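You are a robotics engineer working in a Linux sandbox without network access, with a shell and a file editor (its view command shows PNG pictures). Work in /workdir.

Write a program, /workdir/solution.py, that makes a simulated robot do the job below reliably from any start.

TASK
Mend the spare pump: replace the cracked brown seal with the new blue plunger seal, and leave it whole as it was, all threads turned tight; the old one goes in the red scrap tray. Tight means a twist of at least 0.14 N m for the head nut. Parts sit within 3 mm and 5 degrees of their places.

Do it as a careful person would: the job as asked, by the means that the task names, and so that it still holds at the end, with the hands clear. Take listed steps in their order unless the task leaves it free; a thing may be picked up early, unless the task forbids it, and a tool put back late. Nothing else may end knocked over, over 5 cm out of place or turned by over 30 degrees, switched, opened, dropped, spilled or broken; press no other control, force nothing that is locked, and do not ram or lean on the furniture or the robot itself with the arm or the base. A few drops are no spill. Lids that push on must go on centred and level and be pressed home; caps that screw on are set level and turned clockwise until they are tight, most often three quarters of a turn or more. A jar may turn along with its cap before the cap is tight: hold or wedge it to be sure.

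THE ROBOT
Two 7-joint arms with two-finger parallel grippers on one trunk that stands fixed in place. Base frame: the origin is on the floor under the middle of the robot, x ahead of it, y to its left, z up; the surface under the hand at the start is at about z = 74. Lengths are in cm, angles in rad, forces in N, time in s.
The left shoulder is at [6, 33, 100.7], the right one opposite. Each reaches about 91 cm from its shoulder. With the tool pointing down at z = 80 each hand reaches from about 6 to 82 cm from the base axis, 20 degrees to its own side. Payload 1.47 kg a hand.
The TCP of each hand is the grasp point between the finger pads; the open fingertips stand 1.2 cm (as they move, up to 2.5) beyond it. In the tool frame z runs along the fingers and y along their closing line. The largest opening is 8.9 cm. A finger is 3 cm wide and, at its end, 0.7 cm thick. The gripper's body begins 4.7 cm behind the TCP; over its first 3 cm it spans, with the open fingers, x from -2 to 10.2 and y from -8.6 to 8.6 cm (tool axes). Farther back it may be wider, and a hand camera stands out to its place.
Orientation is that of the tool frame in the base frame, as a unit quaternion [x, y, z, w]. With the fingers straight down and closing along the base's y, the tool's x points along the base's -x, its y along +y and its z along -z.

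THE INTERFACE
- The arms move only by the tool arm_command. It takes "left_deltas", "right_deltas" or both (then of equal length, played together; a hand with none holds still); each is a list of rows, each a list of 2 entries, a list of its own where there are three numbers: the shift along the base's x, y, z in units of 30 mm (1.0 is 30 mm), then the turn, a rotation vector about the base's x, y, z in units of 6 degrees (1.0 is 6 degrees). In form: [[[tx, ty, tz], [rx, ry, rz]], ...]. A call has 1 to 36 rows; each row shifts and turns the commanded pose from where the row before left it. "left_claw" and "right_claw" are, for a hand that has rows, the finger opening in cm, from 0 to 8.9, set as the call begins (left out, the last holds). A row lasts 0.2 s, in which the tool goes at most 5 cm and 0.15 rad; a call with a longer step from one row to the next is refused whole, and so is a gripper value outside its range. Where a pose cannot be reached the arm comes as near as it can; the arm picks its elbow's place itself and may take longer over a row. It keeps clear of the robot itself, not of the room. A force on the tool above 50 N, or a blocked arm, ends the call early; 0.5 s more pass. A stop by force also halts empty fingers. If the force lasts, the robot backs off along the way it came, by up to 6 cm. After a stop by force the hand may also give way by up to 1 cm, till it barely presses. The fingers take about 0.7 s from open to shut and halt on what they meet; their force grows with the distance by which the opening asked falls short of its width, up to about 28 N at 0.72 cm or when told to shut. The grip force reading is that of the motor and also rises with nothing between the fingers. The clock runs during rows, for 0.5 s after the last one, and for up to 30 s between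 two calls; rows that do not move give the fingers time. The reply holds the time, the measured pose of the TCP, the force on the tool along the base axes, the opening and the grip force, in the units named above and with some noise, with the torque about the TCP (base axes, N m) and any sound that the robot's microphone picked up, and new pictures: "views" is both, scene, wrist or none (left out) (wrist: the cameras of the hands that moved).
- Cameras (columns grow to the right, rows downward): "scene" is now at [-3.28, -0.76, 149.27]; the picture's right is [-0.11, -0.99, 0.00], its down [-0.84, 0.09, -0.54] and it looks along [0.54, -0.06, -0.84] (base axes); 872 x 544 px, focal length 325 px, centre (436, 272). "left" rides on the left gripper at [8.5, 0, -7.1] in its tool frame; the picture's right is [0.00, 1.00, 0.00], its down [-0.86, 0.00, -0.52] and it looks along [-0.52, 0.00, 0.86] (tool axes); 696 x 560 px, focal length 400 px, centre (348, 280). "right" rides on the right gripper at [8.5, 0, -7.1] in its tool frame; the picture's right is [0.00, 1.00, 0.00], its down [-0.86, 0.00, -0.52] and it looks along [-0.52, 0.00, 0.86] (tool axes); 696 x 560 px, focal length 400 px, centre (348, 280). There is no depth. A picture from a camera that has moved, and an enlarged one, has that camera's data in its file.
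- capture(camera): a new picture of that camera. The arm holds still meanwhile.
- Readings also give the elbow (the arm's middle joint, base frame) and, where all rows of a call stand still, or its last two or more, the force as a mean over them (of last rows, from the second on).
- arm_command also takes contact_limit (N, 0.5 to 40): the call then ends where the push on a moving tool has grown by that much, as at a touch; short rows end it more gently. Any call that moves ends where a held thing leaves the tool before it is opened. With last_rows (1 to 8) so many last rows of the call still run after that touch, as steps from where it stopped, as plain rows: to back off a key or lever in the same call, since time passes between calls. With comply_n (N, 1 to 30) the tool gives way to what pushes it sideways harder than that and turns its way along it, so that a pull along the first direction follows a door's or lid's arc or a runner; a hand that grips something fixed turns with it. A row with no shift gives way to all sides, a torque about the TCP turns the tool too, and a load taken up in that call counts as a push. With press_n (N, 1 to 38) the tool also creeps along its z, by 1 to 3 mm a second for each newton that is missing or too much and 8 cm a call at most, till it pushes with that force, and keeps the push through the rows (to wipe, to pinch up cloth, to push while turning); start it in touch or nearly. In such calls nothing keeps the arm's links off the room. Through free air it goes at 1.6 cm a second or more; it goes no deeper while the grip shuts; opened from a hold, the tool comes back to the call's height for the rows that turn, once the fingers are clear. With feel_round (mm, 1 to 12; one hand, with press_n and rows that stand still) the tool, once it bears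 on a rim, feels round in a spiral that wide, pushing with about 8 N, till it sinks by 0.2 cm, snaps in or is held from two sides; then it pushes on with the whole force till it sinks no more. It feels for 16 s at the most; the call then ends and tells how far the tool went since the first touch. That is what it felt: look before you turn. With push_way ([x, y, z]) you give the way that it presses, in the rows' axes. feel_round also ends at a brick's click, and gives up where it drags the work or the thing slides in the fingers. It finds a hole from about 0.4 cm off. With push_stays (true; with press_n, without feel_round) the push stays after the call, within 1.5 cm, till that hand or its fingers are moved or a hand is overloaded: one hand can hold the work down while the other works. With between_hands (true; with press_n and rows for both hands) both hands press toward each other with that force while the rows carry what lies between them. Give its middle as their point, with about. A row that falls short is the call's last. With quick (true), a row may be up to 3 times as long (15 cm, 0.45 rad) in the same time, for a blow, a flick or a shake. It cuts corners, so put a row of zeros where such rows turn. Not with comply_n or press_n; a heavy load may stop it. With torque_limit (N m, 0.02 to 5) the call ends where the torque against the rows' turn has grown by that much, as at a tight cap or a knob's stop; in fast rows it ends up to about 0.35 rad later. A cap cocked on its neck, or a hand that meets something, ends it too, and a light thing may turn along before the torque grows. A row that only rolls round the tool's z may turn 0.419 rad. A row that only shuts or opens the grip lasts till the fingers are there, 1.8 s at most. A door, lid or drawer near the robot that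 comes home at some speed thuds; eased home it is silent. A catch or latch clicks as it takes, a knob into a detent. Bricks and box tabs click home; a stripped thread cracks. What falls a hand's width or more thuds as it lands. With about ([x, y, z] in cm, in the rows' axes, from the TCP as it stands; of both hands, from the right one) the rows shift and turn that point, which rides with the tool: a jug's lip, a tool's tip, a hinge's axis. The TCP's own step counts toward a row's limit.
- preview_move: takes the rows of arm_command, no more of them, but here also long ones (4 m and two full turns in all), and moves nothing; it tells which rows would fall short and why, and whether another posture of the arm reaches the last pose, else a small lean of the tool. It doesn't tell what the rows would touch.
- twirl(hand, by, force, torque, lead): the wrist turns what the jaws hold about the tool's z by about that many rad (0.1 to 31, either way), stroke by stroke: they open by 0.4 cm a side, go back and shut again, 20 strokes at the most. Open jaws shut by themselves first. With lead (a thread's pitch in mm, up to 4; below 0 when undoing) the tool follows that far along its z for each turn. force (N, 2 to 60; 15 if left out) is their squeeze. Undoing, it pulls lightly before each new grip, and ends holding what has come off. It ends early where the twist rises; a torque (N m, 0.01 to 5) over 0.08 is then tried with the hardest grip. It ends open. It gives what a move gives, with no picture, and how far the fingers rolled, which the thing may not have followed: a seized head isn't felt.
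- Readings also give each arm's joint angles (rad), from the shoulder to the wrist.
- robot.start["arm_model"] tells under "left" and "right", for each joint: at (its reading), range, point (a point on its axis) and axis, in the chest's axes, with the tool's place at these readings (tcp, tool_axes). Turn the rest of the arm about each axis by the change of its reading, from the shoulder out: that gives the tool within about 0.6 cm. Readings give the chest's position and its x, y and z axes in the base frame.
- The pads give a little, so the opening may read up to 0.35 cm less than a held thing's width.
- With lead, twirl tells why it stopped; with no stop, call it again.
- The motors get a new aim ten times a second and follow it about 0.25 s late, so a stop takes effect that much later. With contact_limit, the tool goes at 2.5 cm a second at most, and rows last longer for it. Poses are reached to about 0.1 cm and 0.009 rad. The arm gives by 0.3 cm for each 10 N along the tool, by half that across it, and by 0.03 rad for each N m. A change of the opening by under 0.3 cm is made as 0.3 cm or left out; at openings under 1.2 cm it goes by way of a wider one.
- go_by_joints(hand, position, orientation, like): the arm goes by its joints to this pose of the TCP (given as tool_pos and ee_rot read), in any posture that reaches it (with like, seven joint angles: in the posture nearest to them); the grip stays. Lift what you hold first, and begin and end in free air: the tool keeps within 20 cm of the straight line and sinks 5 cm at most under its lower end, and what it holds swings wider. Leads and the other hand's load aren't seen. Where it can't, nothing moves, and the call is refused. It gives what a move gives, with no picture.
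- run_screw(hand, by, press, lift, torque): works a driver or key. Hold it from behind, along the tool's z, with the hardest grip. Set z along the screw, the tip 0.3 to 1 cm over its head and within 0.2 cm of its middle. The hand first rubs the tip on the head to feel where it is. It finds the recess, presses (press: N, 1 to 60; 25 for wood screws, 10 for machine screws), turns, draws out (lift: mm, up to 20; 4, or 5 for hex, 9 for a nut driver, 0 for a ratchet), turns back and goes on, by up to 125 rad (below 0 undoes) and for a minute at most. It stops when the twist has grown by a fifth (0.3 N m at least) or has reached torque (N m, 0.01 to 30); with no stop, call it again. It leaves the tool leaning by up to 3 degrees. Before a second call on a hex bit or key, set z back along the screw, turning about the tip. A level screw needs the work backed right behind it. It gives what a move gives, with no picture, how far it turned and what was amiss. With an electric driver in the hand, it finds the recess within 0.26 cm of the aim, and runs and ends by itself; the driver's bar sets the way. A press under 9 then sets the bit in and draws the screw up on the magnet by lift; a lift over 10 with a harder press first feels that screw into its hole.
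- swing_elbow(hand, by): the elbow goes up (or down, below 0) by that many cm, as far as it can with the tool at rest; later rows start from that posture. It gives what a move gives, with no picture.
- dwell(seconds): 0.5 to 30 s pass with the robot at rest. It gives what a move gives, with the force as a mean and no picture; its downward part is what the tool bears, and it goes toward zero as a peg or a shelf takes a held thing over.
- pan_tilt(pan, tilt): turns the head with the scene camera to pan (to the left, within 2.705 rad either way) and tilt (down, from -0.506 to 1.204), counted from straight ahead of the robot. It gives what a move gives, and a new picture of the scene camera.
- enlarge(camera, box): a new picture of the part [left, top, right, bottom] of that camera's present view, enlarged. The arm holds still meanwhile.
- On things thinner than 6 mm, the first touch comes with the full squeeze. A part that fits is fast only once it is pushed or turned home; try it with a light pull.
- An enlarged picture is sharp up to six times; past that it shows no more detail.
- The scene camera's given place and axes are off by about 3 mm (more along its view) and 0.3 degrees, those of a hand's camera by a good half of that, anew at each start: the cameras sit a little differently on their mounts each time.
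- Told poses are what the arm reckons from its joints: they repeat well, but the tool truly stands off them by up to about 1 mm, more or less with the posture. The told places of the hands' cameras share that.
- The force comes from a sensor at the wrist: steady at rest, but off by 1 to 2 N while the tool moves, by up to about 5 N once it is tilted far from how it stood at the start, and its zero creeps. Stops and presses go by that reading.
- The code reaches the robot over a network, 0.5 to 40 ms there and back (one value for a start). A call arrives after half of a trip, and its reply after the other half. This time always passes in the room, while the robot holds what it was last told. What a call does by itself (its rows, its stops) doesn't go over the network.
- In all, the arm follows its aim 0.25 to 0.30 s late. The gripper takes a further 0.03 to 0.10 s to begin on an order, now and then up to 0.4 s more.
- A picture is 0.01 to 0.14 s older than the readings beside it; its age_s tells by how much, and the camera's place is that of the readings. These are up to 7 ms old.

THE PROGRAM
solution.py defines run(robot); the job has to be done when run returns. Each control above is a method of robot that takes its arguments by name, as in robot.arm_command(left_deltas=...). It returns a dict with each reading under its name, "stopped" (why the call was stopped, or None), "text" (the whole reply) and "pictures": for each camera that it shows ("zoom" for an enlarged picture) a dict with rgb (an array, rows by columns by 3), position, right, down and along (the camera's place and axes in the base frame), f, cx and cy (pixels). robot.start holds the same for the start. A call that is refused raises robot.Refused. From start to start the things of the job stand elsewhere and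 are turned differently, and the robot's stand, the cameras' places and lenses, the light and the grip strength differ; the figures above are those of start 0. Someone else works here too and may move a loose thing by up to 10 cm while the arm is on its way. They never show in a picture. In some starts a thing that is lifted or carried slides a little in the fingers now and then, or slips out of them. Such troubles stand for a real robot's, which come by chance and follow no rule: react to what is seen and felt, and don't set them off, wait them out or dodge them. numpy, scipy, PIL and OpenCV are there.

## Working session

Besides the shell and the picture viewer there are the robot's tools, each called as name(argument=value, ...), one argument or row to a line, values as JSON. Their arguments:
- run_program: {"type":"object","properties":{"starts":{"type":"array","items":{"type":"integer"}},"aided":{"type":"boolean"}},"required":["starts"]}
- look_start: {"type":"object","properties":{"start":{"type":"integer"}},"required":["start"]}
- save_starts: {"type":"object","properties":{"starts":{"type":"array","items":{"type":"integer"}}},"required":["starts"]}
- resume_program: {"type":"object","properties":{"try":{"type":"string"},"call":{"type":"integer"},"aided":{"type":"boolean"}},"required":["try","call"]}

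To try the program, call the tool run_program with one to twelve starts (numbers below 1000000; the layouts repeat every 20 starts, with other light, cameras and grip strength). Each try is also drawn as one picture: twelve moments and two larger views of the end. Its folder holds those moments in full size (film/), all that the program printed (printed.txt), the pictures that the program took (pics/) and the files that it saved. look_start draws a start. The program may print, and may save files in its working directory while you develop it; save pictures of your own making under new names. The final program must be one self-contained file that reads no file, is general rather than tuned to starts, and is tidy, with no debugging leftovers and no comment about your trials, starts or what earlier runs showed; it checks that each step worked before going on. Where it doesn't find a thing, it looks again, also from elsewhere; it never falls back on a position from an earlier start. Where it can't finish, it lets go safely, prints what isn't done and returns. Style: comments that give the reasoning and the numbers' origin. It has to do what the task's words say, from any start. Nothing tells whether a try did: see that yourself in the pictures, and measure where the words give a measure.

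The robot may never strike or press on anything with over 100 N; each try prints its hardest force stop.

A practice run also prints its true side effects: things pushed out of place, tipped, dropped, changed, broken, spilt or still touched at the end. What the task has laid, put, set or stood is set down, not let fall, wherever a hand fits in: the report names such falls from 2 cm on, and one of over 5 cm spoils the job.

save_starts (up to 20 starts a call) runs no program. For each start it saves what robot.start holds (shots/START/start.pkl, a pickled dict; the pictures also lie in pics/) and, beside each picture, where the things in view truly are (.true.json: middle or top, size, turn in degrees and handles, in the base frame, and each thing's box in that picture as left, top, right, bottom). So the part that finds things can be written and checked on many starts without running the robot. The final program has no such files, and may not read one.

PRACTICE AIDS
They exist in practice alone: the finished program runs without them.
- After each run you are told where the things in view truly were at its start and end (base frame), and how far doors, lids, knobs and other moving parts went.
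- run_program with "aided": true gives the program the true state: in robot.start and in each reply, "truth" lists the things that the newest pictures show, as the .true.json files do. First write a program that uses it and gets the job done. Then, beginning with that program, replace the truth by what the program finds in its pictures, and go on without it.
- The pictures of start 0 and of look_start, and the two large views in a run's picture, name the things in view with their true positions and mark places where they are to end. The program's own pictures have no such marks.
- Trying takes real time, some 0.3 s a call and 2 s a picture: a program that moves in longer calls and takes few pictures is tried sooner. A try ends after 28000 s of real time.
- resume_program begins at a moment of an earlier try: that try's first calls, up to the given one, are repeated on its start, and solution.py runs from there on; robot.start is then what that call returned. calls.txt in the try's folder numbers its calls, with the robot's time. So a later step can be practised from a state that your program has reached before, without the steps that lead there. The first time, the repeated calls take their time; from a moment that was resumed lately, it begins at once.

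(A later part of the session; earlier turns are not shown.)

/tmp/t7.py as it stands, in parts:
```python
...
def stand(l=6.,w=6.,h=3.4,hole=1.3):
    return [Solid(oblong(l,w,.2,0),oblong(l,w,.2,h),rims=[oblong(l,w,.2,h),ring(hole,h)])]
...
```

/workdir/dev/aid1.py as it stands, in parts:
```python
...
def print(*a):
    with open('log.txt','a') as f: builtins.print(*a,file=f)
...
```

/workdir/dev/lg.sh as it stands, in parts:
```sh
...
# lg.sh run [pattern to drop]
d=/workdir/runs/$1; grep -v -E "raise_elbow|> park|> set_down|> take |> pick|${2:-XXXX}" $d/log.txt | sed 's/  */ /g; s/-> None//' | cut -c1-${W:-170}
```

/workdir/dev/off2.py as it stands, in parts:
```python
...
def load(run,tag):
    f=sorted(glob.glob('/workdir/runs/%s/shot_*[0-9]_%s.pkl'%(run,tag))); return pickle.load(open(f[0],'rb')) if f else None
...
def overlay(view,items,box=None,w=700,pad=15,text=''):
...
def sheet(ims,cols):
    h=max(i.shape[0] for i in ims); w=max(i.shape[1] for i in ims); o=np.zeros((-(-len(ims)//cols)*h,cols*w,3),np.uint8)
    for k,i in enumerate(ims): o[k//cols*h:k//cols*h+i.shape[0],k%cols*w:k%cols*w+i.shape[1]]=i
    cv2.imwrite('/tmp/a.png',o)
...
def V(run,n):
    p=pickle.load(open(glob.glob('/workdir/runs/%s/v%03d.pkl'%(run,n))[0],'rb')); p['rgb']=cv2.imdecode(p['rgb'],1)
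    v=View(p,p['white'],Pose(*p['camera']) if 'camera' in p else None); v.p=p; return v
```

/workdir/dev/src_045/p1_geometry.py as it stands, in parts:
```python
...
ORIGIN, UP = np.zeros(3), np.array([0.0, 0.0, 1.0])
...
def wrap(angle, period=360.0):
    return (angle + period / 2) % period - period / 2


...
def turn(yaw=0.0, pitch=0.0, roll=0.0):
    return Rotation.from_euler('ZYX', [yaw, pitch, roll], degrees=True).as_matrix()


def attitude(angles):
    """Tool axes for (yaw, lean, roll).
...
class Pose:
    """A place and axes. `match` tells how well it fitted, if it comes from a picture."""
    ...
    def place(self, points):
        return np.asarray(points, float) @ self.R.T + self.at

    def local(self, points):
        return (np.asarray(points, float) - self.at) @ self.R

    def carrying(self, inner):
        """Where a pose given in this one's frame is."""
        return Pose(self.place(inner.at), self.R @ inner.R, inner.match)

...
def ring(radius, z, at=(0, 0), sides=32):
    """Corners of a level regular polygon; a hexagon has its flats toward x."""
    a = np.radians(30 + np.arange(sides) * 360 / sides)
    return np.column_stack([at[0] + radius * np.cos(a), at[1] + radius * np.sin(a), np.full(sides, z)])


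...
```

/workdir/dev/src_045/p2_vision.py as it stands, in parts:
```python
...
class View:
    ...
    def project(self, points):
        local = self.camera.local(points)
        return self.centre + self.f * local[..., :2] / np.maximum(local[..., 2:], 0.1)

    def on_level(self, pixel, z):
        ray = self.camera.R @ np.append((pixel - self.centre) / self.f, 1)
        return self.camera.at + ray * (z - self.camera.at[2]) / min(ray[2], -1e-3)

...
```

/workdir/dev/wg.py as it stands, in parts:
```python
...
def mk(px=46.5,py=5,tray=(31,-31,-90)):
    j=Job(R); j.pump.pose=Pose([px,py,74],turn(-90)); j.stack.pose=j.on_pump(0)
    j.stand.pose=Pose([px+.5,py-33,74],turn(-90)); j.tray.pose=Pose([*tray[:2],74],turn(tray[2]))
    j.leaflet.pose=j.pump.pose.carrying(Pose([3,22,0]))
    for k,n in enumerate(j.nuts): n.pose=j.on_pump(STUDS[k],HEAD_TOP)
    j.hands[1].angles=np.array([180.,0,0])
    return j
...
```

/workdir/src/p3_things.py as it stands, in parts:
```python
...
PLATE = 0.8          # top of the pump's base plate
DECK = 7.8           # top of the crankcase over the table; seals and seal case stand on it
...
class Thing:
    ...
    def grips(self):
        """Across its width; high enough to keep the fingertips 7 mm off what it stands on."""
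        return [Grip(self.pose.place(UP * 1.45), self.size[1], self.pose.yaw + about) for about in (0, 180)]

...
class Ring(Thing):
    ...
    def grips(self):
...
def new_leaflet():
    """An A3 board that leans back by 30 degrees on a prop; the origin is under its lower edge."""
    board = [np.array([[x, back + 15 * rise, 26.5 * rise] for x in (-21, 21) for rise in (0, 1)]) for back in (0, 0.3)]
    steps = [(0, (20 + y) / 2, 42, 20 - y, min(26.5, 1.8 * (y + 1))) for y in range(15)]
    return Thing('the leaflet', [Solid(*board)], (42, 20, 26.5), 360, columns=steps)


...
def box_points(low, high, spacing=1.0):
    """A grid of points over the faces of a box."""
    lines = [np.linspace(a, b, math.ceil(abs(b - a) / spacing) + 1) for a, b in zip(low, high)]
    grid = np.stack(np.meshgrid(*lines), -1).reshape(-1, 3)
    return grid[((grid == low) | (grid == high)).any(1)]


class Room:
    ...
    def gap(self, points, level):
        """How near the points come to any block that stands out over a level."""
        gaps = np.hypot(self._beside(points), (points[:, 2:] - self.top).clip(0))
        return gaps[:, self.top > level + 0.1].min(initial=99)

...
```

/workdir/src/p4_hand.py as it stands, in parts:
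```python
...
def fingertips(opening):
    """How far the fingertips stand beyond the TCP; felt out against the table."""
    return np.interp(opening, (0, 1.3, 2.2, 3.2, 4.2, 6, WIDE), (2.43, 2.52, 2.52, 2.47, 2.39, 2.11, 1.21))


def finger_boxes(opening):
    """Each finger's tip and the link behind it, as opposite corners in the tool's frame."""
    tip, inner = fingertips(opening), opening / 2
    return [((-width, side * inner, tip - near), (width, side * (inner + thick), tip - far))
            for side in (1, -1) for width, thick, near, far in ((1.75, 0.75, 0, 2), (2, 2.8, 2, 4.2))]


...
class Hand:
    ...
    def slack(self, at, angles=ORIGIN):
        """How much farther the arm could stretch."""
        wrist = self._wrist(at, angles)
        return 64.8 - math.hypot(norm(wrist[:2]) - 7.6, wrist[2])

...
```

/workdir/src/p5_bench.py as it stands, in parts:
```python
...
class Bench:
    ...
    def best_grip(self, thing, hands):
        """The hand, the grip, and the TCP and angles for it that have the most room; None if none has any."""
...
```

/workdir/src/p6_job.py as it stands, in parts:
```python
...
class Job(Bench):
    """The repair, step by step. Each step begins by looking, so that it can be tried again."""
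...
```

```bash
cd /workdir && ls -d runs/059* && for s in 501 509 516; do echo == $s; ls runs/059_start$s | head -12 | tr '\n' ' '; ls runs/059_start$s/film; tail -n 14 runs/059_start$s/log.txt | sed 's/  */ /g' | cut -c1-170; cat runs/059_start$s/printed.txt | tail -3; done; cat dev/wg.py | head -40; cat dev/drop.py
```

```text
runs/059_start501
runs/059_start503
runs/059_start504
runs/059_start506
runs/059_start509
runs/059_start510
runs/059_start513
runs/059_start516
== 501
calls.txt ck01.pkl ck02.pkl ck03.pkl ck04.pkl ck05.pkl ck06.pkl ck07.pkl film film.png log.txt pics 00_0s.png
01_18s.png
02_35s.png
03_177s.png
04_231s.png
05_396s.png
06_468s.png
07_551s.png
08_637s.png
09_702s.png
10_762s.png
11_799s.png
 762 > take blue [61.5 -2.07 92.8 ]
 762 > pick blue (L R)
 762 > hunt blue
 769 see v55 blue 60 -> False P[56.46 -6.15 74.8 ] y3.6 t0.0 m0.88
 775 see v57 blue 60 -> True P[56.75 -5.93 74.8 ] y-1.0 t0.0 m0.98
 775 > confirm blue
 783 see v58 blue -> True P[56.47 -6.15 74.8 ] y-0.1 t0.0 m0.90
 783 best_grip blue (L R) -> None 
 783 > hunt tray
 791 see v59 tray 60 -> False P[ 46.4 -35.83 74. ] y90.1 t0.0 m0.87
 799 see v61 tray 60 -> True P[ 46.4 -35.83 74. ] y90.1 t0.0 m0.87
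 799 !! pick Trouble('there is no room to take the blue seal')
 799 > regroup there is no room to take the blue seal
 799 END cpu 60
Stopped, as there is no room to take the blue seal. Not done: fitting the blue seal, putting the head back, running the first nut down, running the second nut down, tightening the first nut, tightening the second nut, putting the wrench back.
== 509
calls.txt ck01.pkl ck02.pkl ck03.pkl ck04.pkl ck05.pkl ck06.pkl film film.png log.txt pics printed.txt 00_0s.png
01_14s.png
02_24s.png
03_34s.png
04_104s.png
05_204s.png
06_291s.png
07_392s.png
08_435s.png
09_483s.png
10_538s.png
11_578s.png
 551 > regroup there is no room to take the brown seal
 554 > scrap_old_seal
 554 > take brown [ 45.5 -19.46 86.3 ]
 554 > pick brown (L R)
 554 > hunt brown
 558 see v28 brown 60 -> True P[59.6 4.74 81.8 ] y-0.6 t0.0 m0.65
 558 > confirm brown
 562 see v29 brown -> True P[59.56 4.6 81.8 ] y-0.8 t0.0 m0.84
 562 best_grip brown (L R) -> None 
 562 > hunt tray
 570 see v30 tray 60 -> True P[ 45.64 -19.37 74. ] y33.4 t0.0 m0.65
 570 !! pick Trouble('there is no room to take the brown seal')
 570 > regroup there is no room to take the brown seal
 578 END cpu 39
Stopped, as there is no room to take the brown seal. Not done: scrapping the brown seal, fitting the blue seal, putting the head back, running the first nut down, running the second nut down, tightening the first nut, tightening the second nut, putting the wrench back.
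== 516
calls.txt ck01.pkl ck02.pkl film film.png log.txt pics printed.txt solution.py v000.pkl v001.pkl v002.pkl 00_0s.png
01_24s.png
02_108s.png
03_244s.png
04_292s.png
05_371s.png
06_440s.png
07_536s.png
08_667s.png
09_797s.png
10_921s.png
11_1079s.png
 1045 nut_on 0 -> None 
 1045 > take nut [46.55 15.68 93.5 ]
 1045 > pick nut (L R)
 1045 > hunt nut
 1052 see v110 nut 60 -> True P[59.52 22.11 74.66] y80.3 t90.0 m0.50
 1052 > confirm nut
 1056 see v111 nut -> True P[60.56 22.28 74.66] y-153.3 t90.0 m0.85
 1060 see v112 nut -> True P[58.87 22.54 74.66] y-163.7 t90.0 m0.48
 1060 best_grip nut (L R) -> None 
 1060 > hunt tray
 1072 see v113 tray 60 -> True P[ 30.99 -25.96 74. ] y90.0 t0.0 m0.75
 1072 !! pick Trouble('there is no room to take a head nut')
 1072 > regroup there is no room to take a head nut
 1079 END cpu 230
Stopped, as there is no room to take a head nut. Not done: undoing the first nut, undoing the second nut, lifting the head off, finding the brown seal, scrapping the brown seal, fitting the blue seal, putting the head back, running the first nut down, running the second nut down, tightening the first nut, tightening the second nut, putting the wrench back.
exec(open('/workdir/dev/off2.py').read())
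class R:
    Refused=Exception
    start=pickle.load(open('/workdir/shots/5/start.pkl','rb'))
def mk(px=46.5,py=5,tray=(31,-31,-90)):
    j=Job(R); j.pump.pose=Pose([px,py,74],turn(-90)); j.stack.pose=j.on_pump(0)
    j.stand.pose=Pose([px+.5,py-33,74],turn(-90)); j.tray.pose=Pose([*tray[:2],74],turn(tray[2]))
    j.leaflet.pose=j.pump.pose.carrying(Pose([3,22,0]))
    for k,n in enumerate(j.nuts): n.pose=j.on_pump(STUDS[k],HEAD_TOP)
    j.hands[1].angles=np.array([180.,0,0])
    return j
def lying(j,mid,yaw):
    w=j.wrench; Rm=turn(yaw,0,90); at=np.array([*mid,0.])-Rm@[0,0,5.15]; at[2]=74-(w.corners@Rm[2]).min()
    w.pose=Pose(at,Rm)
if __name__=='__main__':
    for tray in ((31,-31,-90),(29.3,-31.1,-92)):
        j=mk(tray=tray)
        for yaw in (131,):
            lying(j,(42.1,-25.4),yaw); w=j.wrench
            print('socket',w.pose.at,'handle',w.pose.place(UP*HANDLE))
            t=time.time(); b=j.best_grip(w,j.hands[::-1]); print(b and (b[0].side,b[1],b[2],b[3]),time.time()-t)
        lying(j,(42.1,-25.4),-49);print('socket',w.pose.at,'handle',w.pose.place(UP*HANDLE)); b=j.best_grip(w,j.hands[::-1]); print(b and (b[0].side,b[1],b[2],b[3]))

# practice drops: open the fingers somewhere along a carry
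import random
DROP = dict(nut=0.6, brown=0.7, blue=0.7, wrench=0.0, case=0.0); MAXD = dict(nut=3, brown=1, blue=1, wrench=1, case=1); SPAN = dict(nut=30, brown=40, blue=40, wrench=90, case=30)
_S = dict(load=None, left=None, rng=None, n={})
_f1 = Hand.follow
def _fd(self, points, angles, **k):
    if _S['rng'] is None: _S['rng'] = random.Random(float(np.asarray(self.robot.start['pictures'].get('scene', {'position': [0]})['position']).sum()) + globals().get('SEED', 0))
    if self.load is None:
        if _S['load'] and _S['load'][0] is self: _S['load'] = None
        return _f1(self, points, angles, **k)
    key = _fmt(self.load)
    if _S['load'] != (self, self.load):
        _S['load'] = (self, self.load)
        _S['left'] = _S['rng'].uniform(3, SPAN[key]) if _S['rng'].random() < DROP[key] and _S['n'].get(key, 0) < MAXD[key] else None
    if _S['left'] is not None and 'tip' not in k:
        P, A = np.vstack([self.aim, points]), np.vstack([self.angles, angles])
        d = np.cumsum([0, *norm(np.diff(P, axis=0), axis=1) + 1e-6])
        if d[-1] > _S['left'] and not (k.get('touch') and P[-1, 2] < P[0, 2]):
            n = np.searchsorted(d, _S['left']); cut = lambda X: np.vstack([X[1:n], [np.interp(_S['left'], d, c) for c in X.T]])
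            _f1(self, cut(P), cut(A), **k)
            _S['left'] = None; _S['n'][key] = _S['n'].get(key, 0) + 1
            log('@@ DROP', key, 'pump-local', _D['job'].pump.pose.local(self.held.at))
            self.claw(self.opening + 1.0); self.rest(); self.claw(self.load.squeeze)
            raise Dropped(f'{self.load.name} was let go')
        _S['left'] = max(_S['left'] - d[-1], 0.5)
    return _f1(self, points, angles, **k)
Hand.follow = _fd
```

```bash
cd /workdir && cat > /tmp/v.py <<'E'
exec(open('/workdir/dev/off2.py').read())
ims=[]
for run,n in (('059_start501',58),('059_start509',29),('059_start516',111),('059_start516',112)):
    v=V(run,n); ims.append(v.rgb.astype(np.uint8))
from PIL import Image
a=np.vstack([np.hstack(ims[:2]),np.hstack(ims[2:])]); Image.fromarray(a).save('/tmp/a.png')
E
python3 /tmp/v.py; grep -E 'DROP' runs/059_start{501,509,516}/log.txt | sed 's/  */ /g'
```

```text
runs/059_start501/log.txt: 402 @@ DROP nut pump-local [ 3.63 -11.19 5.06]
runs/059_start501/log.txt: 506 @@ DROP brown pump-local [ 2.02 -8.85 8.02]
runs/059_start501/log.txt: 594 @@ DROP blue pump-local [ 6.08 -5.05 13.74]
runs/059_start509/log.txt: 456 @@ DROP brown pump-local [ 5.18 -1.82 15.83]
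runs/059_start516/log.txt: 213 @@ DROP nut pump-local [-7.55 -1.82 15.75]
```

View /tmp/a.png

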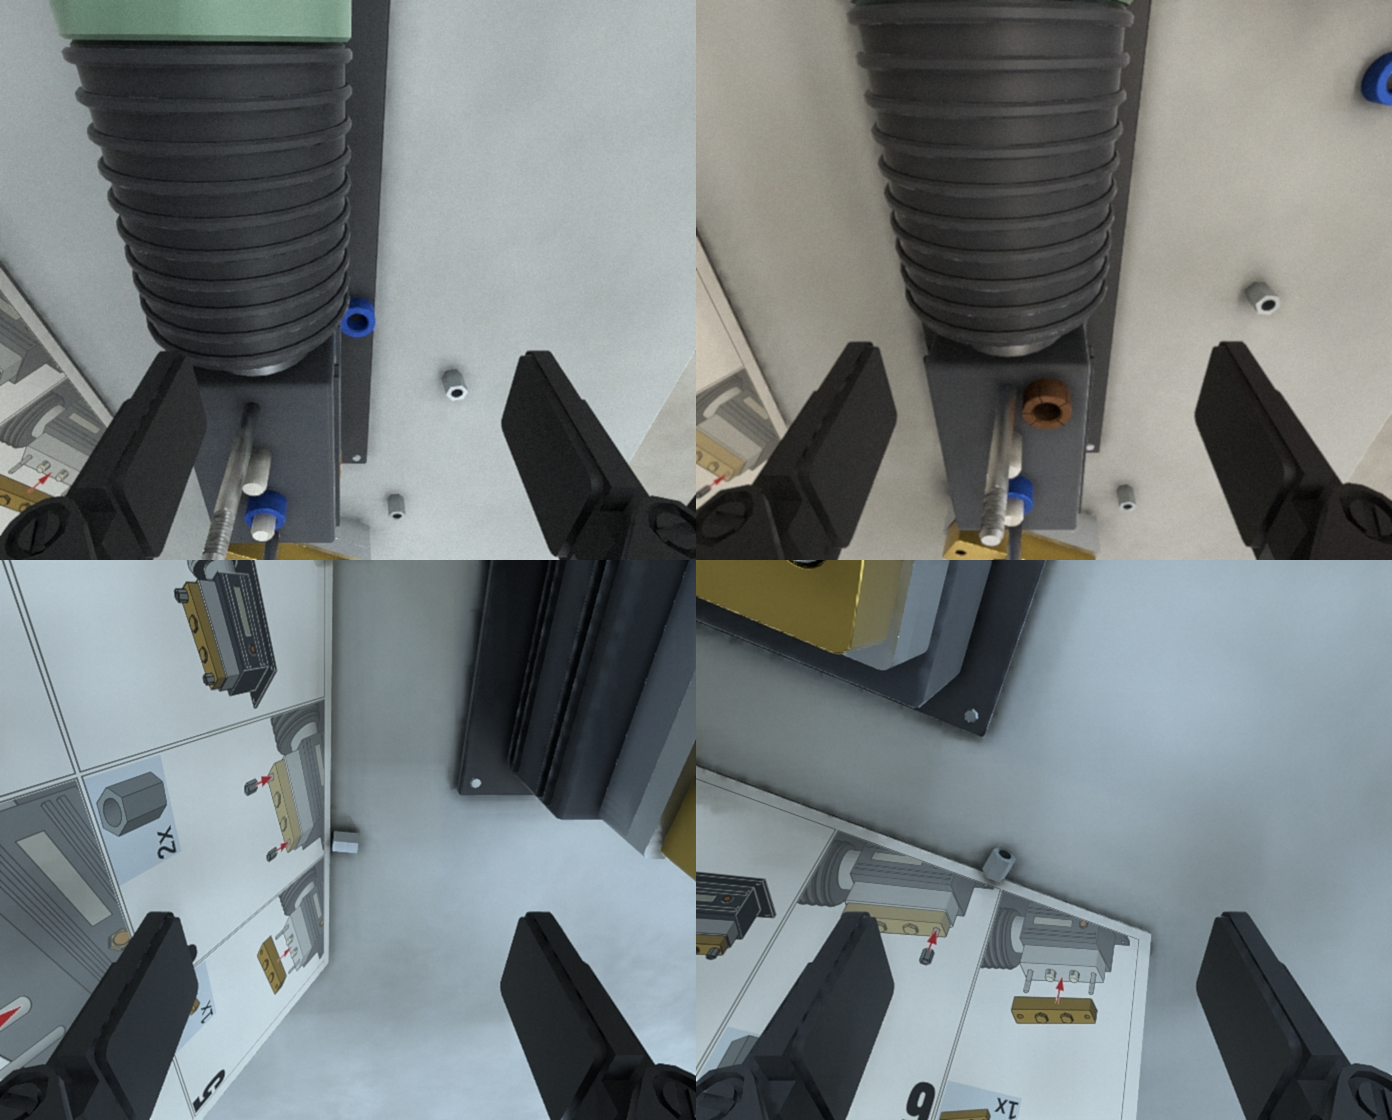

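```bash
cd /workdir && cat dev/off2.py; sed -n 1,200p dev/wrap.py
```

```text
import sys,pickle,glob,os,time,json
for _f in sorted(glob.glob('/workdir/src/p*.py')): exec(compile(open(_f).read(),_f,'exec'))
np.set_printoptions(precision=2,suppress=True,linewidth=170)
def load(run,tag):
    f=sorted(glob.glob('/workdir/runs/%s/shot_*[0-9]_%s.pkl'%(run,tag))); return pickle.load(open(f[0],'rb')) if f else None
def tru(T,name,near=None):
    c=[dict(t,centre=t.get('centre') or t['top']) for t in T if name in t['name']]
    if near is not None: c.sort(key=lambda t:np.linalg.norm(np.array(t['centre'])-near))
    return c[0] if c else None
def overlay(view,items,box=None,w=700,pad=15,text=''):
    px=[view.outline(s,p)[1] for s,p in items if p is not None]
    if box is None and sum(map(len,px)):
        a=np.concatenate(px); c=(a.min(0)+a.max(0))/2; h=(a.max(0)-a.min(0)).max()/2+pad; box=[c[0]-h,c[1]-h,c[0]+h,c[1]+h]
    if box is None or box==0: box=[0,0,view.rgb.shape[1],view.rgb.shape[0]]
    k=w/(box[2]-box[0]); M=np.array([[k,0,-k*box[0]],[0,k,-k*box[1]]])
    im=cv2.warpAffine(view.rgb.astype(np.uint8)[:,:,::-1],M,(w,int(k*(box[3]-box[1])+.5)),flags=cv2.INTER_CUBIC)
    for a in px:
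        for q in a: cv2.circle(im,tuple(((q-box[:2])*k*8).round().astype(int).tolist()),6,(255,0,255),-1,cv2.LINE_AA,3)
    cv2.putText(im,text,(3,14),0,0.45,(0,255,255),1)
    return im
def sheet(ims,cols):
    h=max(i.shape[0] for i in ims); w=max(i.shape[1] for i in ims); o=np.zeros((-(-len(ims)//cols)*h,cols*w,3),np.uint8)
    for k,i in enumerate(ims): o[k//cols*h:k//cols*h+i.shape[0],k%cols*w:k%cols*w+i.shape[1]]=i
    cv2.imwrite('/tmp/a.png',o)
def start(s):
    st=pickle.load(open(f'/workdir/shots/{s}/start.pkl','rb')); T=[]
    for f in sorted(glob.glob(f'/workdir/shots/{s}/pics/*.true.json')):
        j=json.load(open(f)); T+=j if isinstance(j,list) else j['things']
    return st,T
def V(run,n):
    p=pickle.load(open(glob.glob('/workdir/runs/%s/v%03d.pkl'%(run,n))[0],'rb')); p['rgb']=cv2.imdecode(p['rgb'],1)
    v=View(p,p['white'],Pose(*p['camera']) if 'camera' in p else None); v.p=p; return v


# ======================= DEV WRAPPER (not in the final program)
import builtins, pickle, traceback, functools, time as _time
np.set_printoptions(precision=2, suppress=True, linewidth=200)
_D = dict(depth=0, n=0, t=0, truth=None, job=None, view=None)
def log(*a):
    with open('log.txt', 'a') as f: builtins.print('%5.0f' % _D['t'], ' ' * _D['depth'], *a, file=f)
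def _fmt(x):
    if isinstance(x, Pose): return 'P%s y%.1f t%.1f m%.2f' % (x.at, x.yaw, x.tilt, x.match)
    if isinstance(x, Thing): return x.name.split()[-2 if 'seal' in x.name[-5:] else -1]
    if isinstance(x, Hand): return x.side[0].upper()
    if isinstance(x, View): return 'v%d' % getattr(x, 'n', -1)
    if isinstance(x, np.ndarray): return str(x)
    if isinstance(x, (tuple, list)): return '(' + ' '.join(map(_fmt, x)) + ')'
    if isinstance(x, float): return '%.2f' % x
    return str(x)
def _trace(cls, names, enter=False):
    for name in names.split():
        def mk(f, name=name):
            @functools.wraps(f)
            def g(self, *a, **k):
                if enter: log('>', name, *map(_fmt, a))
                _D['depth'] += enter
                try: r = f(self, *a, **k)
                except Exception as e:
                    _D['depth'] -= enter
                    if not getattr(e, 'told', 0): log('!!', name, repr(e)); e.told = 1
                    raise
                _D['depth'] -= enter
                if not enter:
                    x = ''
                    if name == 'see': x = _fmt(a[1].pose) + _err(a[1])
                    if name in ('check_hold', 'shut_on', 'measure_wrench'): x = 'hold ' + _fmt(a[0].hold) + ' open %.2f' % a[0].opening + _err(a[0].load, a[0].tool.carrying(a[0].hold))
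                    if name == 'find_wrench': x = _fmt(self.stand.pose) + ' ' + _fmt(self.wrench.pose)
                    log(name, *map(_fmt, a), '->', _fmt(r), x)
                return r
            return g
        if hasattr(cls, name): setattr(cls, name, mk(getattr(cls, name)))
def _err(thing, pose=None):
    pose = pose or thing.pose
    if not _D['truth'] or pose is None: return ''
    key = {'nut': 'nut', 'case': 'seal case'}.get(_fmt(thing), _fmt(thing)); m = pose.place(thing.centre)
    c = [t for t in _D['truth'] if key in t['name'] and 'centre' in t]
    if not c: return ' (no truth)'
    t = min(c, key=lambda t: norm(t['centre'] - m))
    return ' ERR %s yaw %.0f tilt %s' % (m - t['centre'] - [0, 0, key == 'seal case'], wrap(pose.yaw - t['yaw'], thing.period or 1e-9), t['tilt'])
_trace(Bench, 'survey hunt confirm pick take park set_down', True)
_trace(Bench, 'see shut_on best_grip')
_trace(Job, 'recover_wrench measure_pump remove_nut remove_stack find_old_seal scrap_old_seal fit_new_seal replace_stack replace_nut take_wrench tighten return_wrench regroup ease_down dock slip_over_plunger', True)
_trace(Job, 'stack_on_pump nut_on seal_on check_hold find_wrench measure_wrench')
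_trace(Hand, 'twirl calibrate raise_elbow unwind')
_uw = Hand.unwind
def _u(self):
    log('Q before', self._read('joint angles')); _uw(self); log('Q after', self._read('joint angles'))
Hand.unwind = _u
_follow = Hand.follow
def _f(self, points, angles, **k):
    try: r = _follow(self, points, angles, **k)
    finally:
        if k.get('touch') or VERBOSE or k.get('tip') is not None:
            tip = k.get('tip', ORIGIN)
            log('.', _fmt(self), 'to', np.array(points[-1]), 'is', self.tool.place(tip), self.angles.round(1), 'F', self.force, 'tw %.2f' % self.twist_about(tip), 'TOUCH' if locals().get('r') else '')
    return r
Hand.follow = _f
_vinit = View.__init__
def _v(self, picture, white=1.0, camera=None):
    _vinit(self, picture, white, camera); self.n = _D['n']; _D['n'] += 1
    h = _D['job'] and [(x.side, x.tool.at, x.tool.R, x.opening, x.hold and (x.hold.at, x.hold.R)) for x in _D['job'].hands]
    p = dict(picture, rgb=cv2.imencode('.png', np.asarray(picture['rgb']))[1], camera=(self.camera.at, self.camera.R), white=white, truth=_D['truth'], hands=h)
    pickle.dump(p, open('v%03d.pkl' % self.n, 'wb'))
View.__init__ = _v
class _Robot:
    def __init__(s, r): s.r = r; s.start = r.start; s.Refused = r.Refused
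    def __getattr__(s, name):
        def f(**k):
            _D['calls'] = _D.get('calls', 0) + 1; r = getattr(s.r, name)(**k); _D['t'] = r.get('time_s', _D['t']); _D['truth'] = r.get('truth')
            if r.get('stopped') and 'as much as was asked' not in r['stopped'] and name != 'twirl': log('STOP', name, r['stopped'][:200])
            if name == 'preview_move' and 'fall short' in r['text']: log('PREVIEW', r['text'][:200])
            if 'sound' in r.get('text', '').lower() or 'heard' in r.get('text', '').lower(): log('SOUND', [l for l in r['text'].split('\n') if 'sound' in l.lower() or 'heard' in l.lower()])
            return r
        return f
_jinit = Job.__init__
def _j(self, robot):
    _jinit(self, robot); _D['job'] = self
    if RESUME:
        S = pickle.load(open('/workdir/runs/%s/ck%02d.pkl' % RESUME[:2], 'rb')); _D['calls'] = S['calls']
        P = lambda x: x and Pose(*x)
        for t, p in zip(self.things, S['poses']): t.pose = P(p); t.lost = p is None
        self.__dict__.update(S['misc']); self.studs = [Pose(*p) for p in S['studs']]
        for h, (aim, ang, load, hold, cam, white, n) in zip(self.hands, S['hands']):
            h.aim, h.angles, h.load, h.hold = aim, ang, load is not None and self.things[load] or None, P(hold)
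            h.sight = View(dict(rgb=np.zeros((560, 696, 3), np.uint8), right=[1, 0, 0], down=[0, 1, 0], along=[0, 0, 1], position=[0, 0, 0], f=n[0], cx=n[1][0] + .5, cy=n[1][1] + .5), white=white); h.sight.camera = P(cam)
RESUME = None
_steps, _insist = Job.steps, Job.insist
Job.steps = lambda self: _steps(self)[RESUME[1] if RESUME else 0:RESUME[2] if RESUME and len(RESUME) > 2 else None]
def _i(self, step, *a):
    k = [s[1:] for s in _steps(self)].index((step, *a)); P = lambda p: p and (p.at, p.R)
    if k:
        pickle.dump(dict(calls=_D['calls'], poses=[P(t.pose) for t in self.things], misc={k: v for k, v in self.__dict__.items() if k in ('white', 'plunger')}, studs=[P(p) for p in self.studs or []],
            hands=[(h.aim, h.angles, self.things.index(h.load) if h.load else None, P(h.hold), P(h.sight.camera), h.sight.white, (h.sight.f, h.sight.centre)) for h in self.hands]), open('ck%02d.pkl' % k, 'wb'))
        log('== step', k, 'call', _D['calls'])
    return _insist(self, step, *a)
Job.insist = _i
Job.__init__ = _j
_run = run
VERBOSE = 0
def run(robot):
    try: _run(_Robot(robot))
    except Exception: log(traceback.format_exc()); print('CRASH', traceback.format_exc()[-300:])
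    log('END cpu %.0f' % _time.process_time())
```

```bash
cd /workdir && cat > /tmp/v.py <<'E'
exec(open('/workdir/dev/off2.py').read())
def ck(run):
    S=pickle.load(open(sorted(glob.glob(f'/workdir/runs/{run}/ck*.pkl'))[-1],'rb')); return [p and Pose(*p) for p in S['poses']]
P=ck('059_start516'); print('pump',P[0].at,P[0].yaw,'leaflet',P[-1].at,P[-1].yaw, P[0].local(P[-1].at))
v=V('059_start516',111); 
for px in ((330,100),(330,280),(329,380)): 
    q=v.on_level(np.array(px,float),74.0); print(q,P[-1].local(q))
ims=[overlay(v,[(new_leaflet().shape,P[-1])],box=0)]
v=V('059_start516',112); ims.append(overlay(v,[(new_leaflet().shape,P[-1])],box=0))
for run,n in (('059_start501',58),('059_start509',29)):
    P=ck(run); v=V(run,n); im=overlay(v,[],box=0)
    for x,c in ((8,(255,0,0)),(9,(0,255,0)),(10,(0,0,255)),(11,(0,255,255))):
        for q in v.project(P[0].place(ring(4.43,x,(0,5.43),90)[:,[2,0,1]])): cv2.circle(im,tuple((q*700/696).round().astype(int).tolist()),1,c,-1)
    ims.append(im)
sheet(ims,2)
# leaflet estimates across runs
for r in sorted(glob.glob('/workdir/runs/046_start*')):
    P=ck(os.path.basename(r)); print(r[-3:],P[0].local(P[-1].at).round(1),round(P[-1].yaw,1), P[0].at)
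E
python3 /tmp/v.py
```

```text
pump [46.58 10.01 74.  ] -89.69199017082013 leaflet [60.96 12.37 74.  ] -90.81013761518068 [-2.28 14.39 -0.  ]
[60.5  11.35 74.  ] [ 1.02 -0.44  0.  ]
[60.77 22.63 74.  ] [-10.26  -0.33   0.  ]
[61.08 32.04 74.  ] [-19.67  -0.16   0.  ]
305 [ 7.9 18.7 -0. ] -84.1 [46.44  4.86 74.  ]
316 [-3.1 14.1  0. ] -90.3 [46.49  9.92 74.  ]
317 [ 7.3 13.4  0. ] -89.7 [46.55 -0.08 74.  ]
318 [-4.7 14.4 -0. ] -100.2 [56.51  9.9  74.  ]
319 [13.9 14.5 -0. ] -85.0 [46.4  14.92 74.  ]
400 [-2.3 11.5  0. ] -90.3 [56.5 14.9 74. ]
401 [11.  17.1  0. ] -78.4 [61.53 -0.11 74.  ]
402 [-3.3 19.9 -0. ] -90.5 [56.54  9.98 74.  ]
403 [ 6.  16.6  0. ] -84.9 [61.49 14.87 74.  ]
404 [-2.  18.3  0. ] -84.3 [46.46  4.99 74.  ]
405 [ 7.4 18.5 -0. ] -84.7 [46.48  4.86 74.  ]
406 [ 3.7 12.9 -0. ] -75.8 [51.51  4.94 74.  ]
```

View /tmp/a.png

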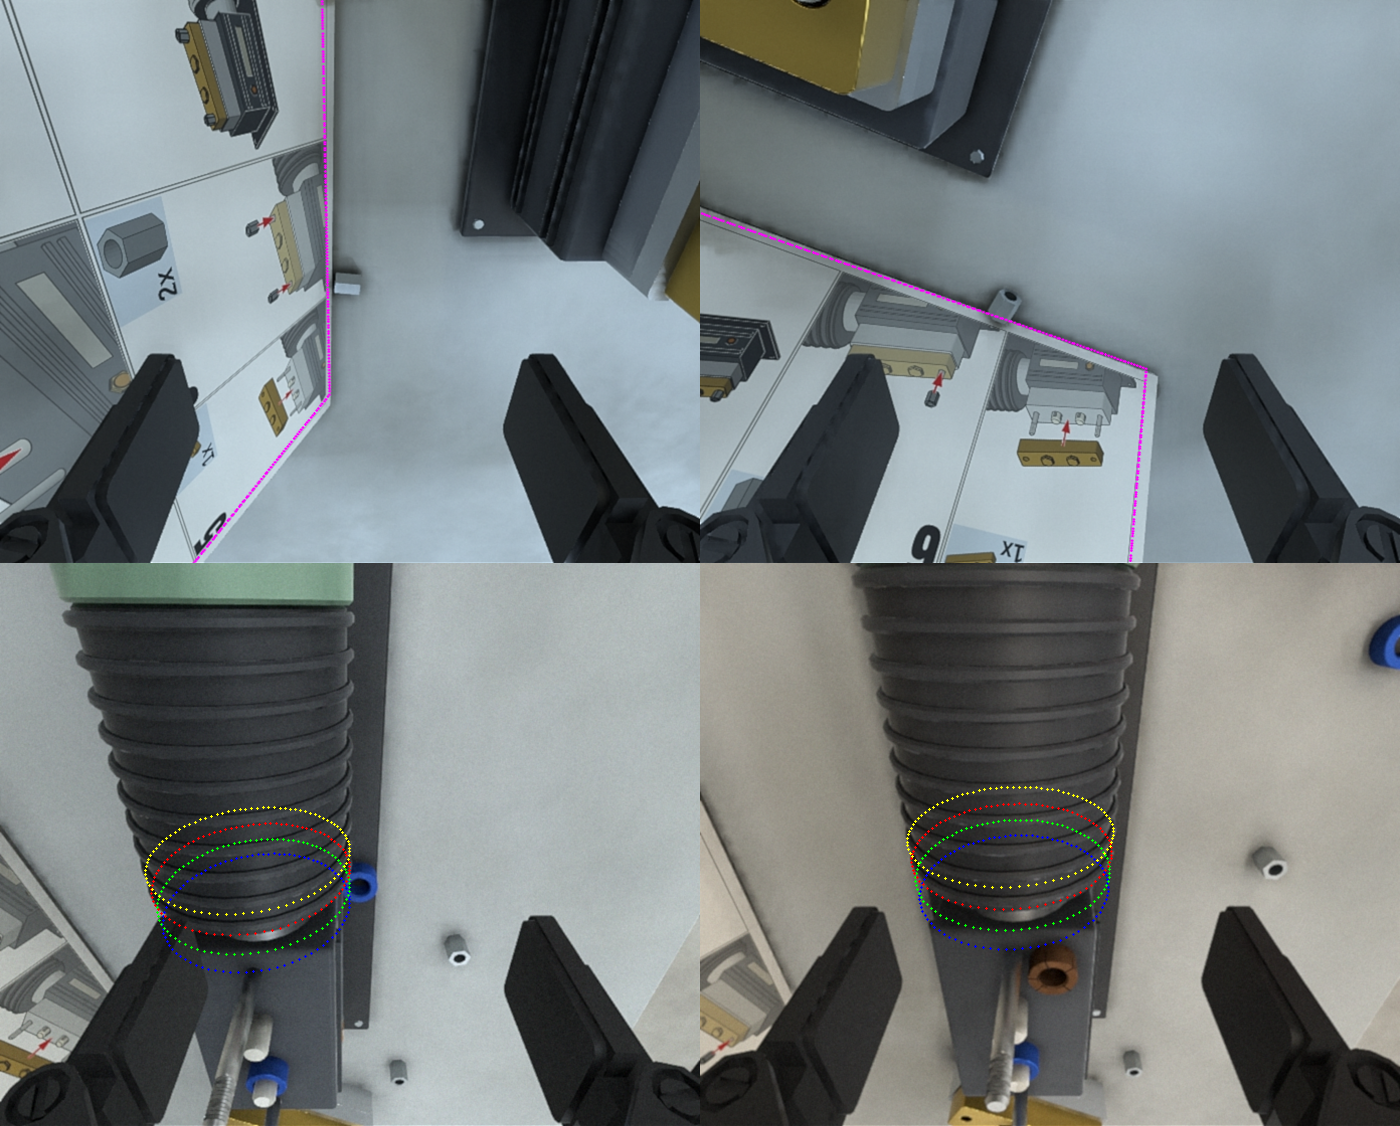

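```bash
cd /workdir && cp -r src dev/src_059 && cat > dev/ng2.py <<'E'
import sys
exec(open('/workdir/dev/wg.py').read().split('if __name__')[0])
from multiprocessing import Pool
KINDS=('front ledge','deck','leaflet','behind')
def one(seed):
    rng=np.random.default_rng(seed); kind=KINDS[seed//2%4]
    while 1:
        px=rng.choice([46.5,51.5,56.5,61.5]); py=rng.choice([0,5,10,15])
        j=mk(px,py,(px-15.5-rng.uniform(0,3),py-36+rng.uniform(0,10)*(rng.random()<.5),-90))
        j.leaflet.pose=j.pump.pose.carrying(Pose([rng.uniform(-5,12),rng.uniform(12,20),0],turn(rng.uniform(-10,10))))
        j.wrench.pose=j.stand.pose; j.hands[0].angles=np.array([120.,0,0])
        w=[j.nuts[0],j.new_seal][seed%2]
        if seed%2:
            j.stack.pose=j.pump.pose.carrying(Pose([-20,0,0])); j.nuts[0].pose=j.nuts[1].pose=None
        r=1.1 if seed%2 else .75
        if kind=='front ledge': spot=j.pump.pose.place([rng.uniform(-8,12),rng.uniform(-6.1,-3.9-r),PLATE])
        if kind=='deck':
            l=[rng.uniform(-7.3,7.3),rng.uniform(-3.7,3.7),DECK]
            if seed%2==0: l[1]=rng.choice([-1,1])*rng.uniform(2.85,3.7)
            elif min(math.hypot(l[0]-x,l[1])-q for x,q in ((-5.6,.4),(5.6,.4),(-2.1,1.1),(2.1,.6)))<r: continue
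            spot=j.pump.pose.place(l)
        if kind=='leaflet': spot=j.leaflet.pose.place([rng.uniform(-18,10),-r-rng.uniform(0,1.5),0])
        if kind=='behind': spot=j.pump.pose.place([rng.uniform(-10,15),rng.uniform(7.3,11),0])
        if kind=='behind' and j.leaflet.pose.local(spot)[1]>-2.5: continue
        if rng.random()<(.8 if seed%2 else .2): w.pose=Pose(spot,turn(rng.uniform(0,360)))
        else:
            Rm=turn(rng.uniform(0,360),90); at=spot-Rm@w.centre; at[2]=spot[2]-(w.corners@Rm[2]).min(); w.pose=Pose(at,Rm)
        t=time.time(); b=j.best_grip(w,j.hands)
        return seed,seed%2,kind,b and b[1].cost,time.time()-t,(int(px),int(py)),j.pump.pose.local(w.middle).round(1),w.lying
with Pool(os.cpu_count()) as p: r=p.map(one,range(int(sys.argv[1])))
for kind in KINDS:
  for z in (1,0):
    q=[x for x in r if x[1]==z and x[2]==kind]; print(kind,['nut','seal'][z],'none',sum(x[3] is None for x in q),'of',len(q),'tmax %.1f'%max(x[4] for x in q))
if len(sys.argv)>2:
  for x in [x for x in r if x[3] is None and x[2]==sys.argv[2]][:20]: print(x[0],x[1],*x[5:])
E
nproc; time python3 dev/ng2.py 240
```

```text
2
front ledge seal none 13 of 30 tmax 6.8
front ledge nut none 22 of 30 tmax 7.0
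deck seal none 9 of 30 tmax 6.3
deck nut none 20 of 30 tmax 6.8
leaflet seal none 27 of 30 tmax 3.4
leaflet nut none 24 of 30 tmax 4.1
behind seal none 7 of 30 tmax 3.1
behind nut none 4 of 30 tmax 4.3
real	4m37.639s
user	7m32.347s
sys	1m20.143s
```

```bash
cd /workdir && cat dev/ed.py && cat > /tmp/p.py <<'E'
import sys; sys.argv=['x','0']
src=open('/workdir/dev/ng2.py').read().split('with Pool')[0]
exec(src)
import cProfile,pstats
cProfile.run('r=[one(s) for s in (0,4,5)]','/tmp/prof'); print(r)
pstats.Stats('/tmp/prof').sort_stats('cumtime').print_stats(12)
E
python3 /tmp/p.py | tail -22 | cut -c1-150
```

```text
F={k:'/workdir/src/'+v for k,v in dict(g='p1_geometry.py',v='p2_vision.py',t='p3_things.py',h='p4_hand.py',b='p5_bench.py',j='p6_job.py').items()}; F['w']='/workdir/dev/wrap.py'
def sub(f,a,b):
    f=F[f]; s=open(f).read(); assert s.count(a)>=1,(f,a); open(f,'w').write(s.replace(a,b))
def between(f,a,b,new):
    f=F[f]; s=open(f).read(); i=s.index(a); j=s.index(b,i+1) if b else len(s); open(f,'w').write(s[:i]+new+s[j:])
Mon Dec 28 03:15:15 2026    /tmp/prof

         3399124 function calls (3399114 primitive calls) in 14.104 seconds

   Ordered by: cumulative time
   List reduced from 251 to 12 due to restriction <12>

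   ncalls  tottime  percall  cumtime  percall filename:lineno(function)
        1    0.000    0.000   14.104   14.104 {built-in method builtins.exec}
        1    0.000    0.000   14.104   14.104 <string>:1(<module>)
        3    0.005    0.002   14.103    4.701 <string>:5(one)
        3    0.444    0.148   13.999    4.666 /workdir/src/p5_bench.py:215(best_grip)
     3124    2.364    0.001    7.382    0.002 /workdir/src/p3_things.py:275(gap)
     3124    0.115    0.000    5.093    0.002 /workdir/src/p4_hand.py:19(hand_points)
     3124    4.099    0.001    4.820    0.002 /workdir/src/p3_things.py:264(_beside)
    18744    0.782    0.000    3.889    0.000 /workdir/src/p3_things.py:242(box_points)
    31348    0.542    0.000    1.019    0.000 /workdir/src/p1_geometry.py:97(ring)
```

```bash
cd /workdir && cat > /tmp/p.py <<'E'
import sys,functools
src=open('/workdir/dev/ng2.py').read().split('with Pool')[0]
exec(src)
hp=functools.cache(hand_points)
fp=functools.cache(lambda o: np.concatenate([box_points(*b,spacing=2) for b in finger_boxes(o)]))
CFG={}
def with_makeshifts(grips):
    ways = itertools.product(grips, CFG['leans'], CFG['edges'], (0.8,))
    return grips + [grip._replace(lean=lean, edge=edge, spare=spare,cost=grip.cost + 1.5 + abs(lean) / 50 + abs(edge) / 2) for grip, lean, edge, spare in ways]
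def bg(self,thing,hands):
    if CFG['motor']:
        c=self.pump.columns; c[2:3]=[(8.5,0,2,6,8.4),(16.55,0,14.3,8.9,8),(16.55,0,14.3,7.2,9.3),(16.55,0,14.3,4.4,10)]
    if CFG['leaf']:
        self.leaflet.columns=[(0,(20+y)/2,42,20-y,1.75*(y+d)) for y,d in [(k/4,.25) for k in range(8)]+[(k,1) for k in range(2,15)]]
    room, level = self.room(thing), thing.pose.place(thing.corners)[:, 2].min()
    for hand, grip in itertools.product(hands, thing.grips()):
        facing = hand.facing(grip.point); yaw = facing + wrap(grip.yaw - facing)
        if abs(yaw - facing) > CFG['yaw']: continue
        angles=np.array([yaw,grip.lean,0])
        if hand.slack(grip.point,angles)<-4: continue
        R, tip = attitude(angles), fingertips(grip.width)
        rise = grip.point[2] - max(level + 0.23, grip.point[2] - 0.75)
        depth = (rise - (1.5 - grip.edge * np.sign(grip.lean)) * abs(R[2, 0])) / -R[2, 2]
        at = grip.point - R @ [grip.edge, 0, tip - depth]
        if depth < (0.15 if thing.lying else 0.6 - thing.size[2] / 2) or hand.slack(at + UP * CFG['hover'], angles) < 0.7: continue
        o=round(grip.width + grip.spare,1)
        if room.gap(fp(o) @ R.T + at, level)>CFG['gap'] and room.gap(hp(o) @ R.T + at, level)>CFG['gap']: return hand,grip
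Job.best_grip=bg
base=dict(leans=(0,8,-8,16,-16,25,-25),edges=(0,.7,-.7,1.2,-1.2),motor=0,leaf=0,yaw=145,hover=6.5,gap=.15)
L2=base['leans']+(35,-35,45,-45)
for name,d in (('base',{}),('models',dict(motor=1,leaf=1)),('+yaw',dict(motor=1,leaf=1,yaw=168)),('+lean',dict(motor=1,leaf=1,leans=L2)),('+gap',dict(motor=1,leaf=1,gap=.02)),('all',dict(motor=1,leaf=1,yaw=168,leans=L2,gap=.02,hover=4))):
    CFG.update(base); CFG.update(d)
    with Pool(2) as p: r=p.map(one,range(240))
    print('%-7s'%name,[(k,[sum(x[3] is None for x in r if x[1]==z and x[2]==k) for z in (1,0)]) for k in KINDS],flush=True)
for k in KINDS:
  for x in [x for x in r if x[3] is None and x[2]==k][:12]: print(k,x[0],x[1],*x[5:])
E
time python3 /tmp/p.py
```

```text
base    [('front ledge', [13, 22]), ('deck', [12, 20]), ('leaflet', [27, 24]), ('behind', [7, 4])]
models  [('front ledge', [12, 22]), ('deck', [7, 15]), ('leaflet', [22, 20]), ('behind', [3, 4])]
+yaw    [('front ledge', [12, 22]), ('deck', [7, 15]), ('leaflet', [6, 11]), ('behind', [2, 4])]
+lean   [('front ledge', [12, 22]), ('deck', [7, 15]), ('leaflet', [16, 16]), ('behind', [3, 4])]
+gap    [('front ledge', [7, 21]), ('deck', [2, 12]), ('leaflet', [21, 18]), ('behind', [1, 2])]
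all     [('front ledge', [6, 21]), ('deck', [2, 12]), ('leaflet', [4, 8]), ('behind', [1, 2])]
front ledge 0 0 (61, 10) [ 6.6 -5.3  1.5] True
front ledge 8 0 (56, 5) [-0.5 -5.9  1.5] True
front ledge 17 1 (56, 15) [ 4.2 -5.3  1.3] False
front ledge 24 0 (51, 5) [-6.3 -5.   1.5] True
front ledge 32 0 (61, 0) [ 5.4 -4.9  1.5] True
front ledge 40 0 (56, 10) [-1.2 -5.2  1.5] True
front ledge 48 0 (46, 5) [ 2.6 -5.   1.5] True
front ledge 49 1 (46, 5) [11.9 -5.5  1.3] False
front ledge 56 0 (51, 10) [-0.8 -5.2  1.5] True
front ledge 72 0 (61, 15) [-7.  -5.7  1.5] True
front ledge 96 0 (61, 10) [11.2 -4.8  1.5] True
front ledge 104 0 (56, 15) [ 0.3 -5.2  1.5] True
deck 18 0 (61, 5) [ 1.1 -3.1  8.5] True
deck 19 1 (56, 5) [ 0.6 -1.4  8.9] True
deck 42 0 (46, 15) [4.2 3.2 8.5] True
deck 58 0 (56, 5) [-5.3  3.3  8.5] True
deck 66 0 (61, 15) [-0.9 -3.5  8.5] True
deck 82 0 (56, 15) [-2.8  3.3  8.5] True
deck 90 0 (56, 5) [ 5.2 -3.   8.5] True
deck 122 0 (61, 15) [-6.2 -2.9  8.5] True
deck 130 0 (56, 5) [0.1 3.2 8.5] True
deck 154 0 (51, 10) [5.5 3.2 8.5] True
deck 162 0 (56, 0) [-4.2  3.   8.5] True
deck 187 1 (51, 0) [0.2 1.2 8.3] False
leaflet 20 0 (61, 5) [11.2  9.5  0.7] True
leaflet 36 0 (51, 0) [13.1 15.1  0.8] False
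leaflet 52 0 (61, 10) [-13.2  19.3   0.7] True
leaflet 93 1 (61, 15) [1.1 9.3 0.5] False
leaflet 108 0 (46, 15) [ 6.1 11.1  0.7] True
leaflet 124 0 (61, 15) [ 4.5 18.3  0.7] True
leaflet 133 1 (56, 15) [11.8 12.7  0.5] False
leaflet 165 1 (56, 5) [18.7  9.1  1.1] True
leaflet 196 0 (51, 15) [-10.8  12.3   0.7] True
leaflet 212 0 (46, 10) [-2.1 12.   0.7] True
leaflet 228 0 (56, 10) [16.6 13.3  0.7] True
leaflet 237 1 (61, 5) [-2.5 12.9  0.5] False
behind 15 1 (61, 10) [-1.4  9.   1.1] True
behind 118 0 (51, 15) [13.2  8.9  0.7] True
behind 222 0 (51, 5) [3.3 9.4 0.7] True
real	2m48.604s
user	4m36.751s
sys	0m22.825s
```

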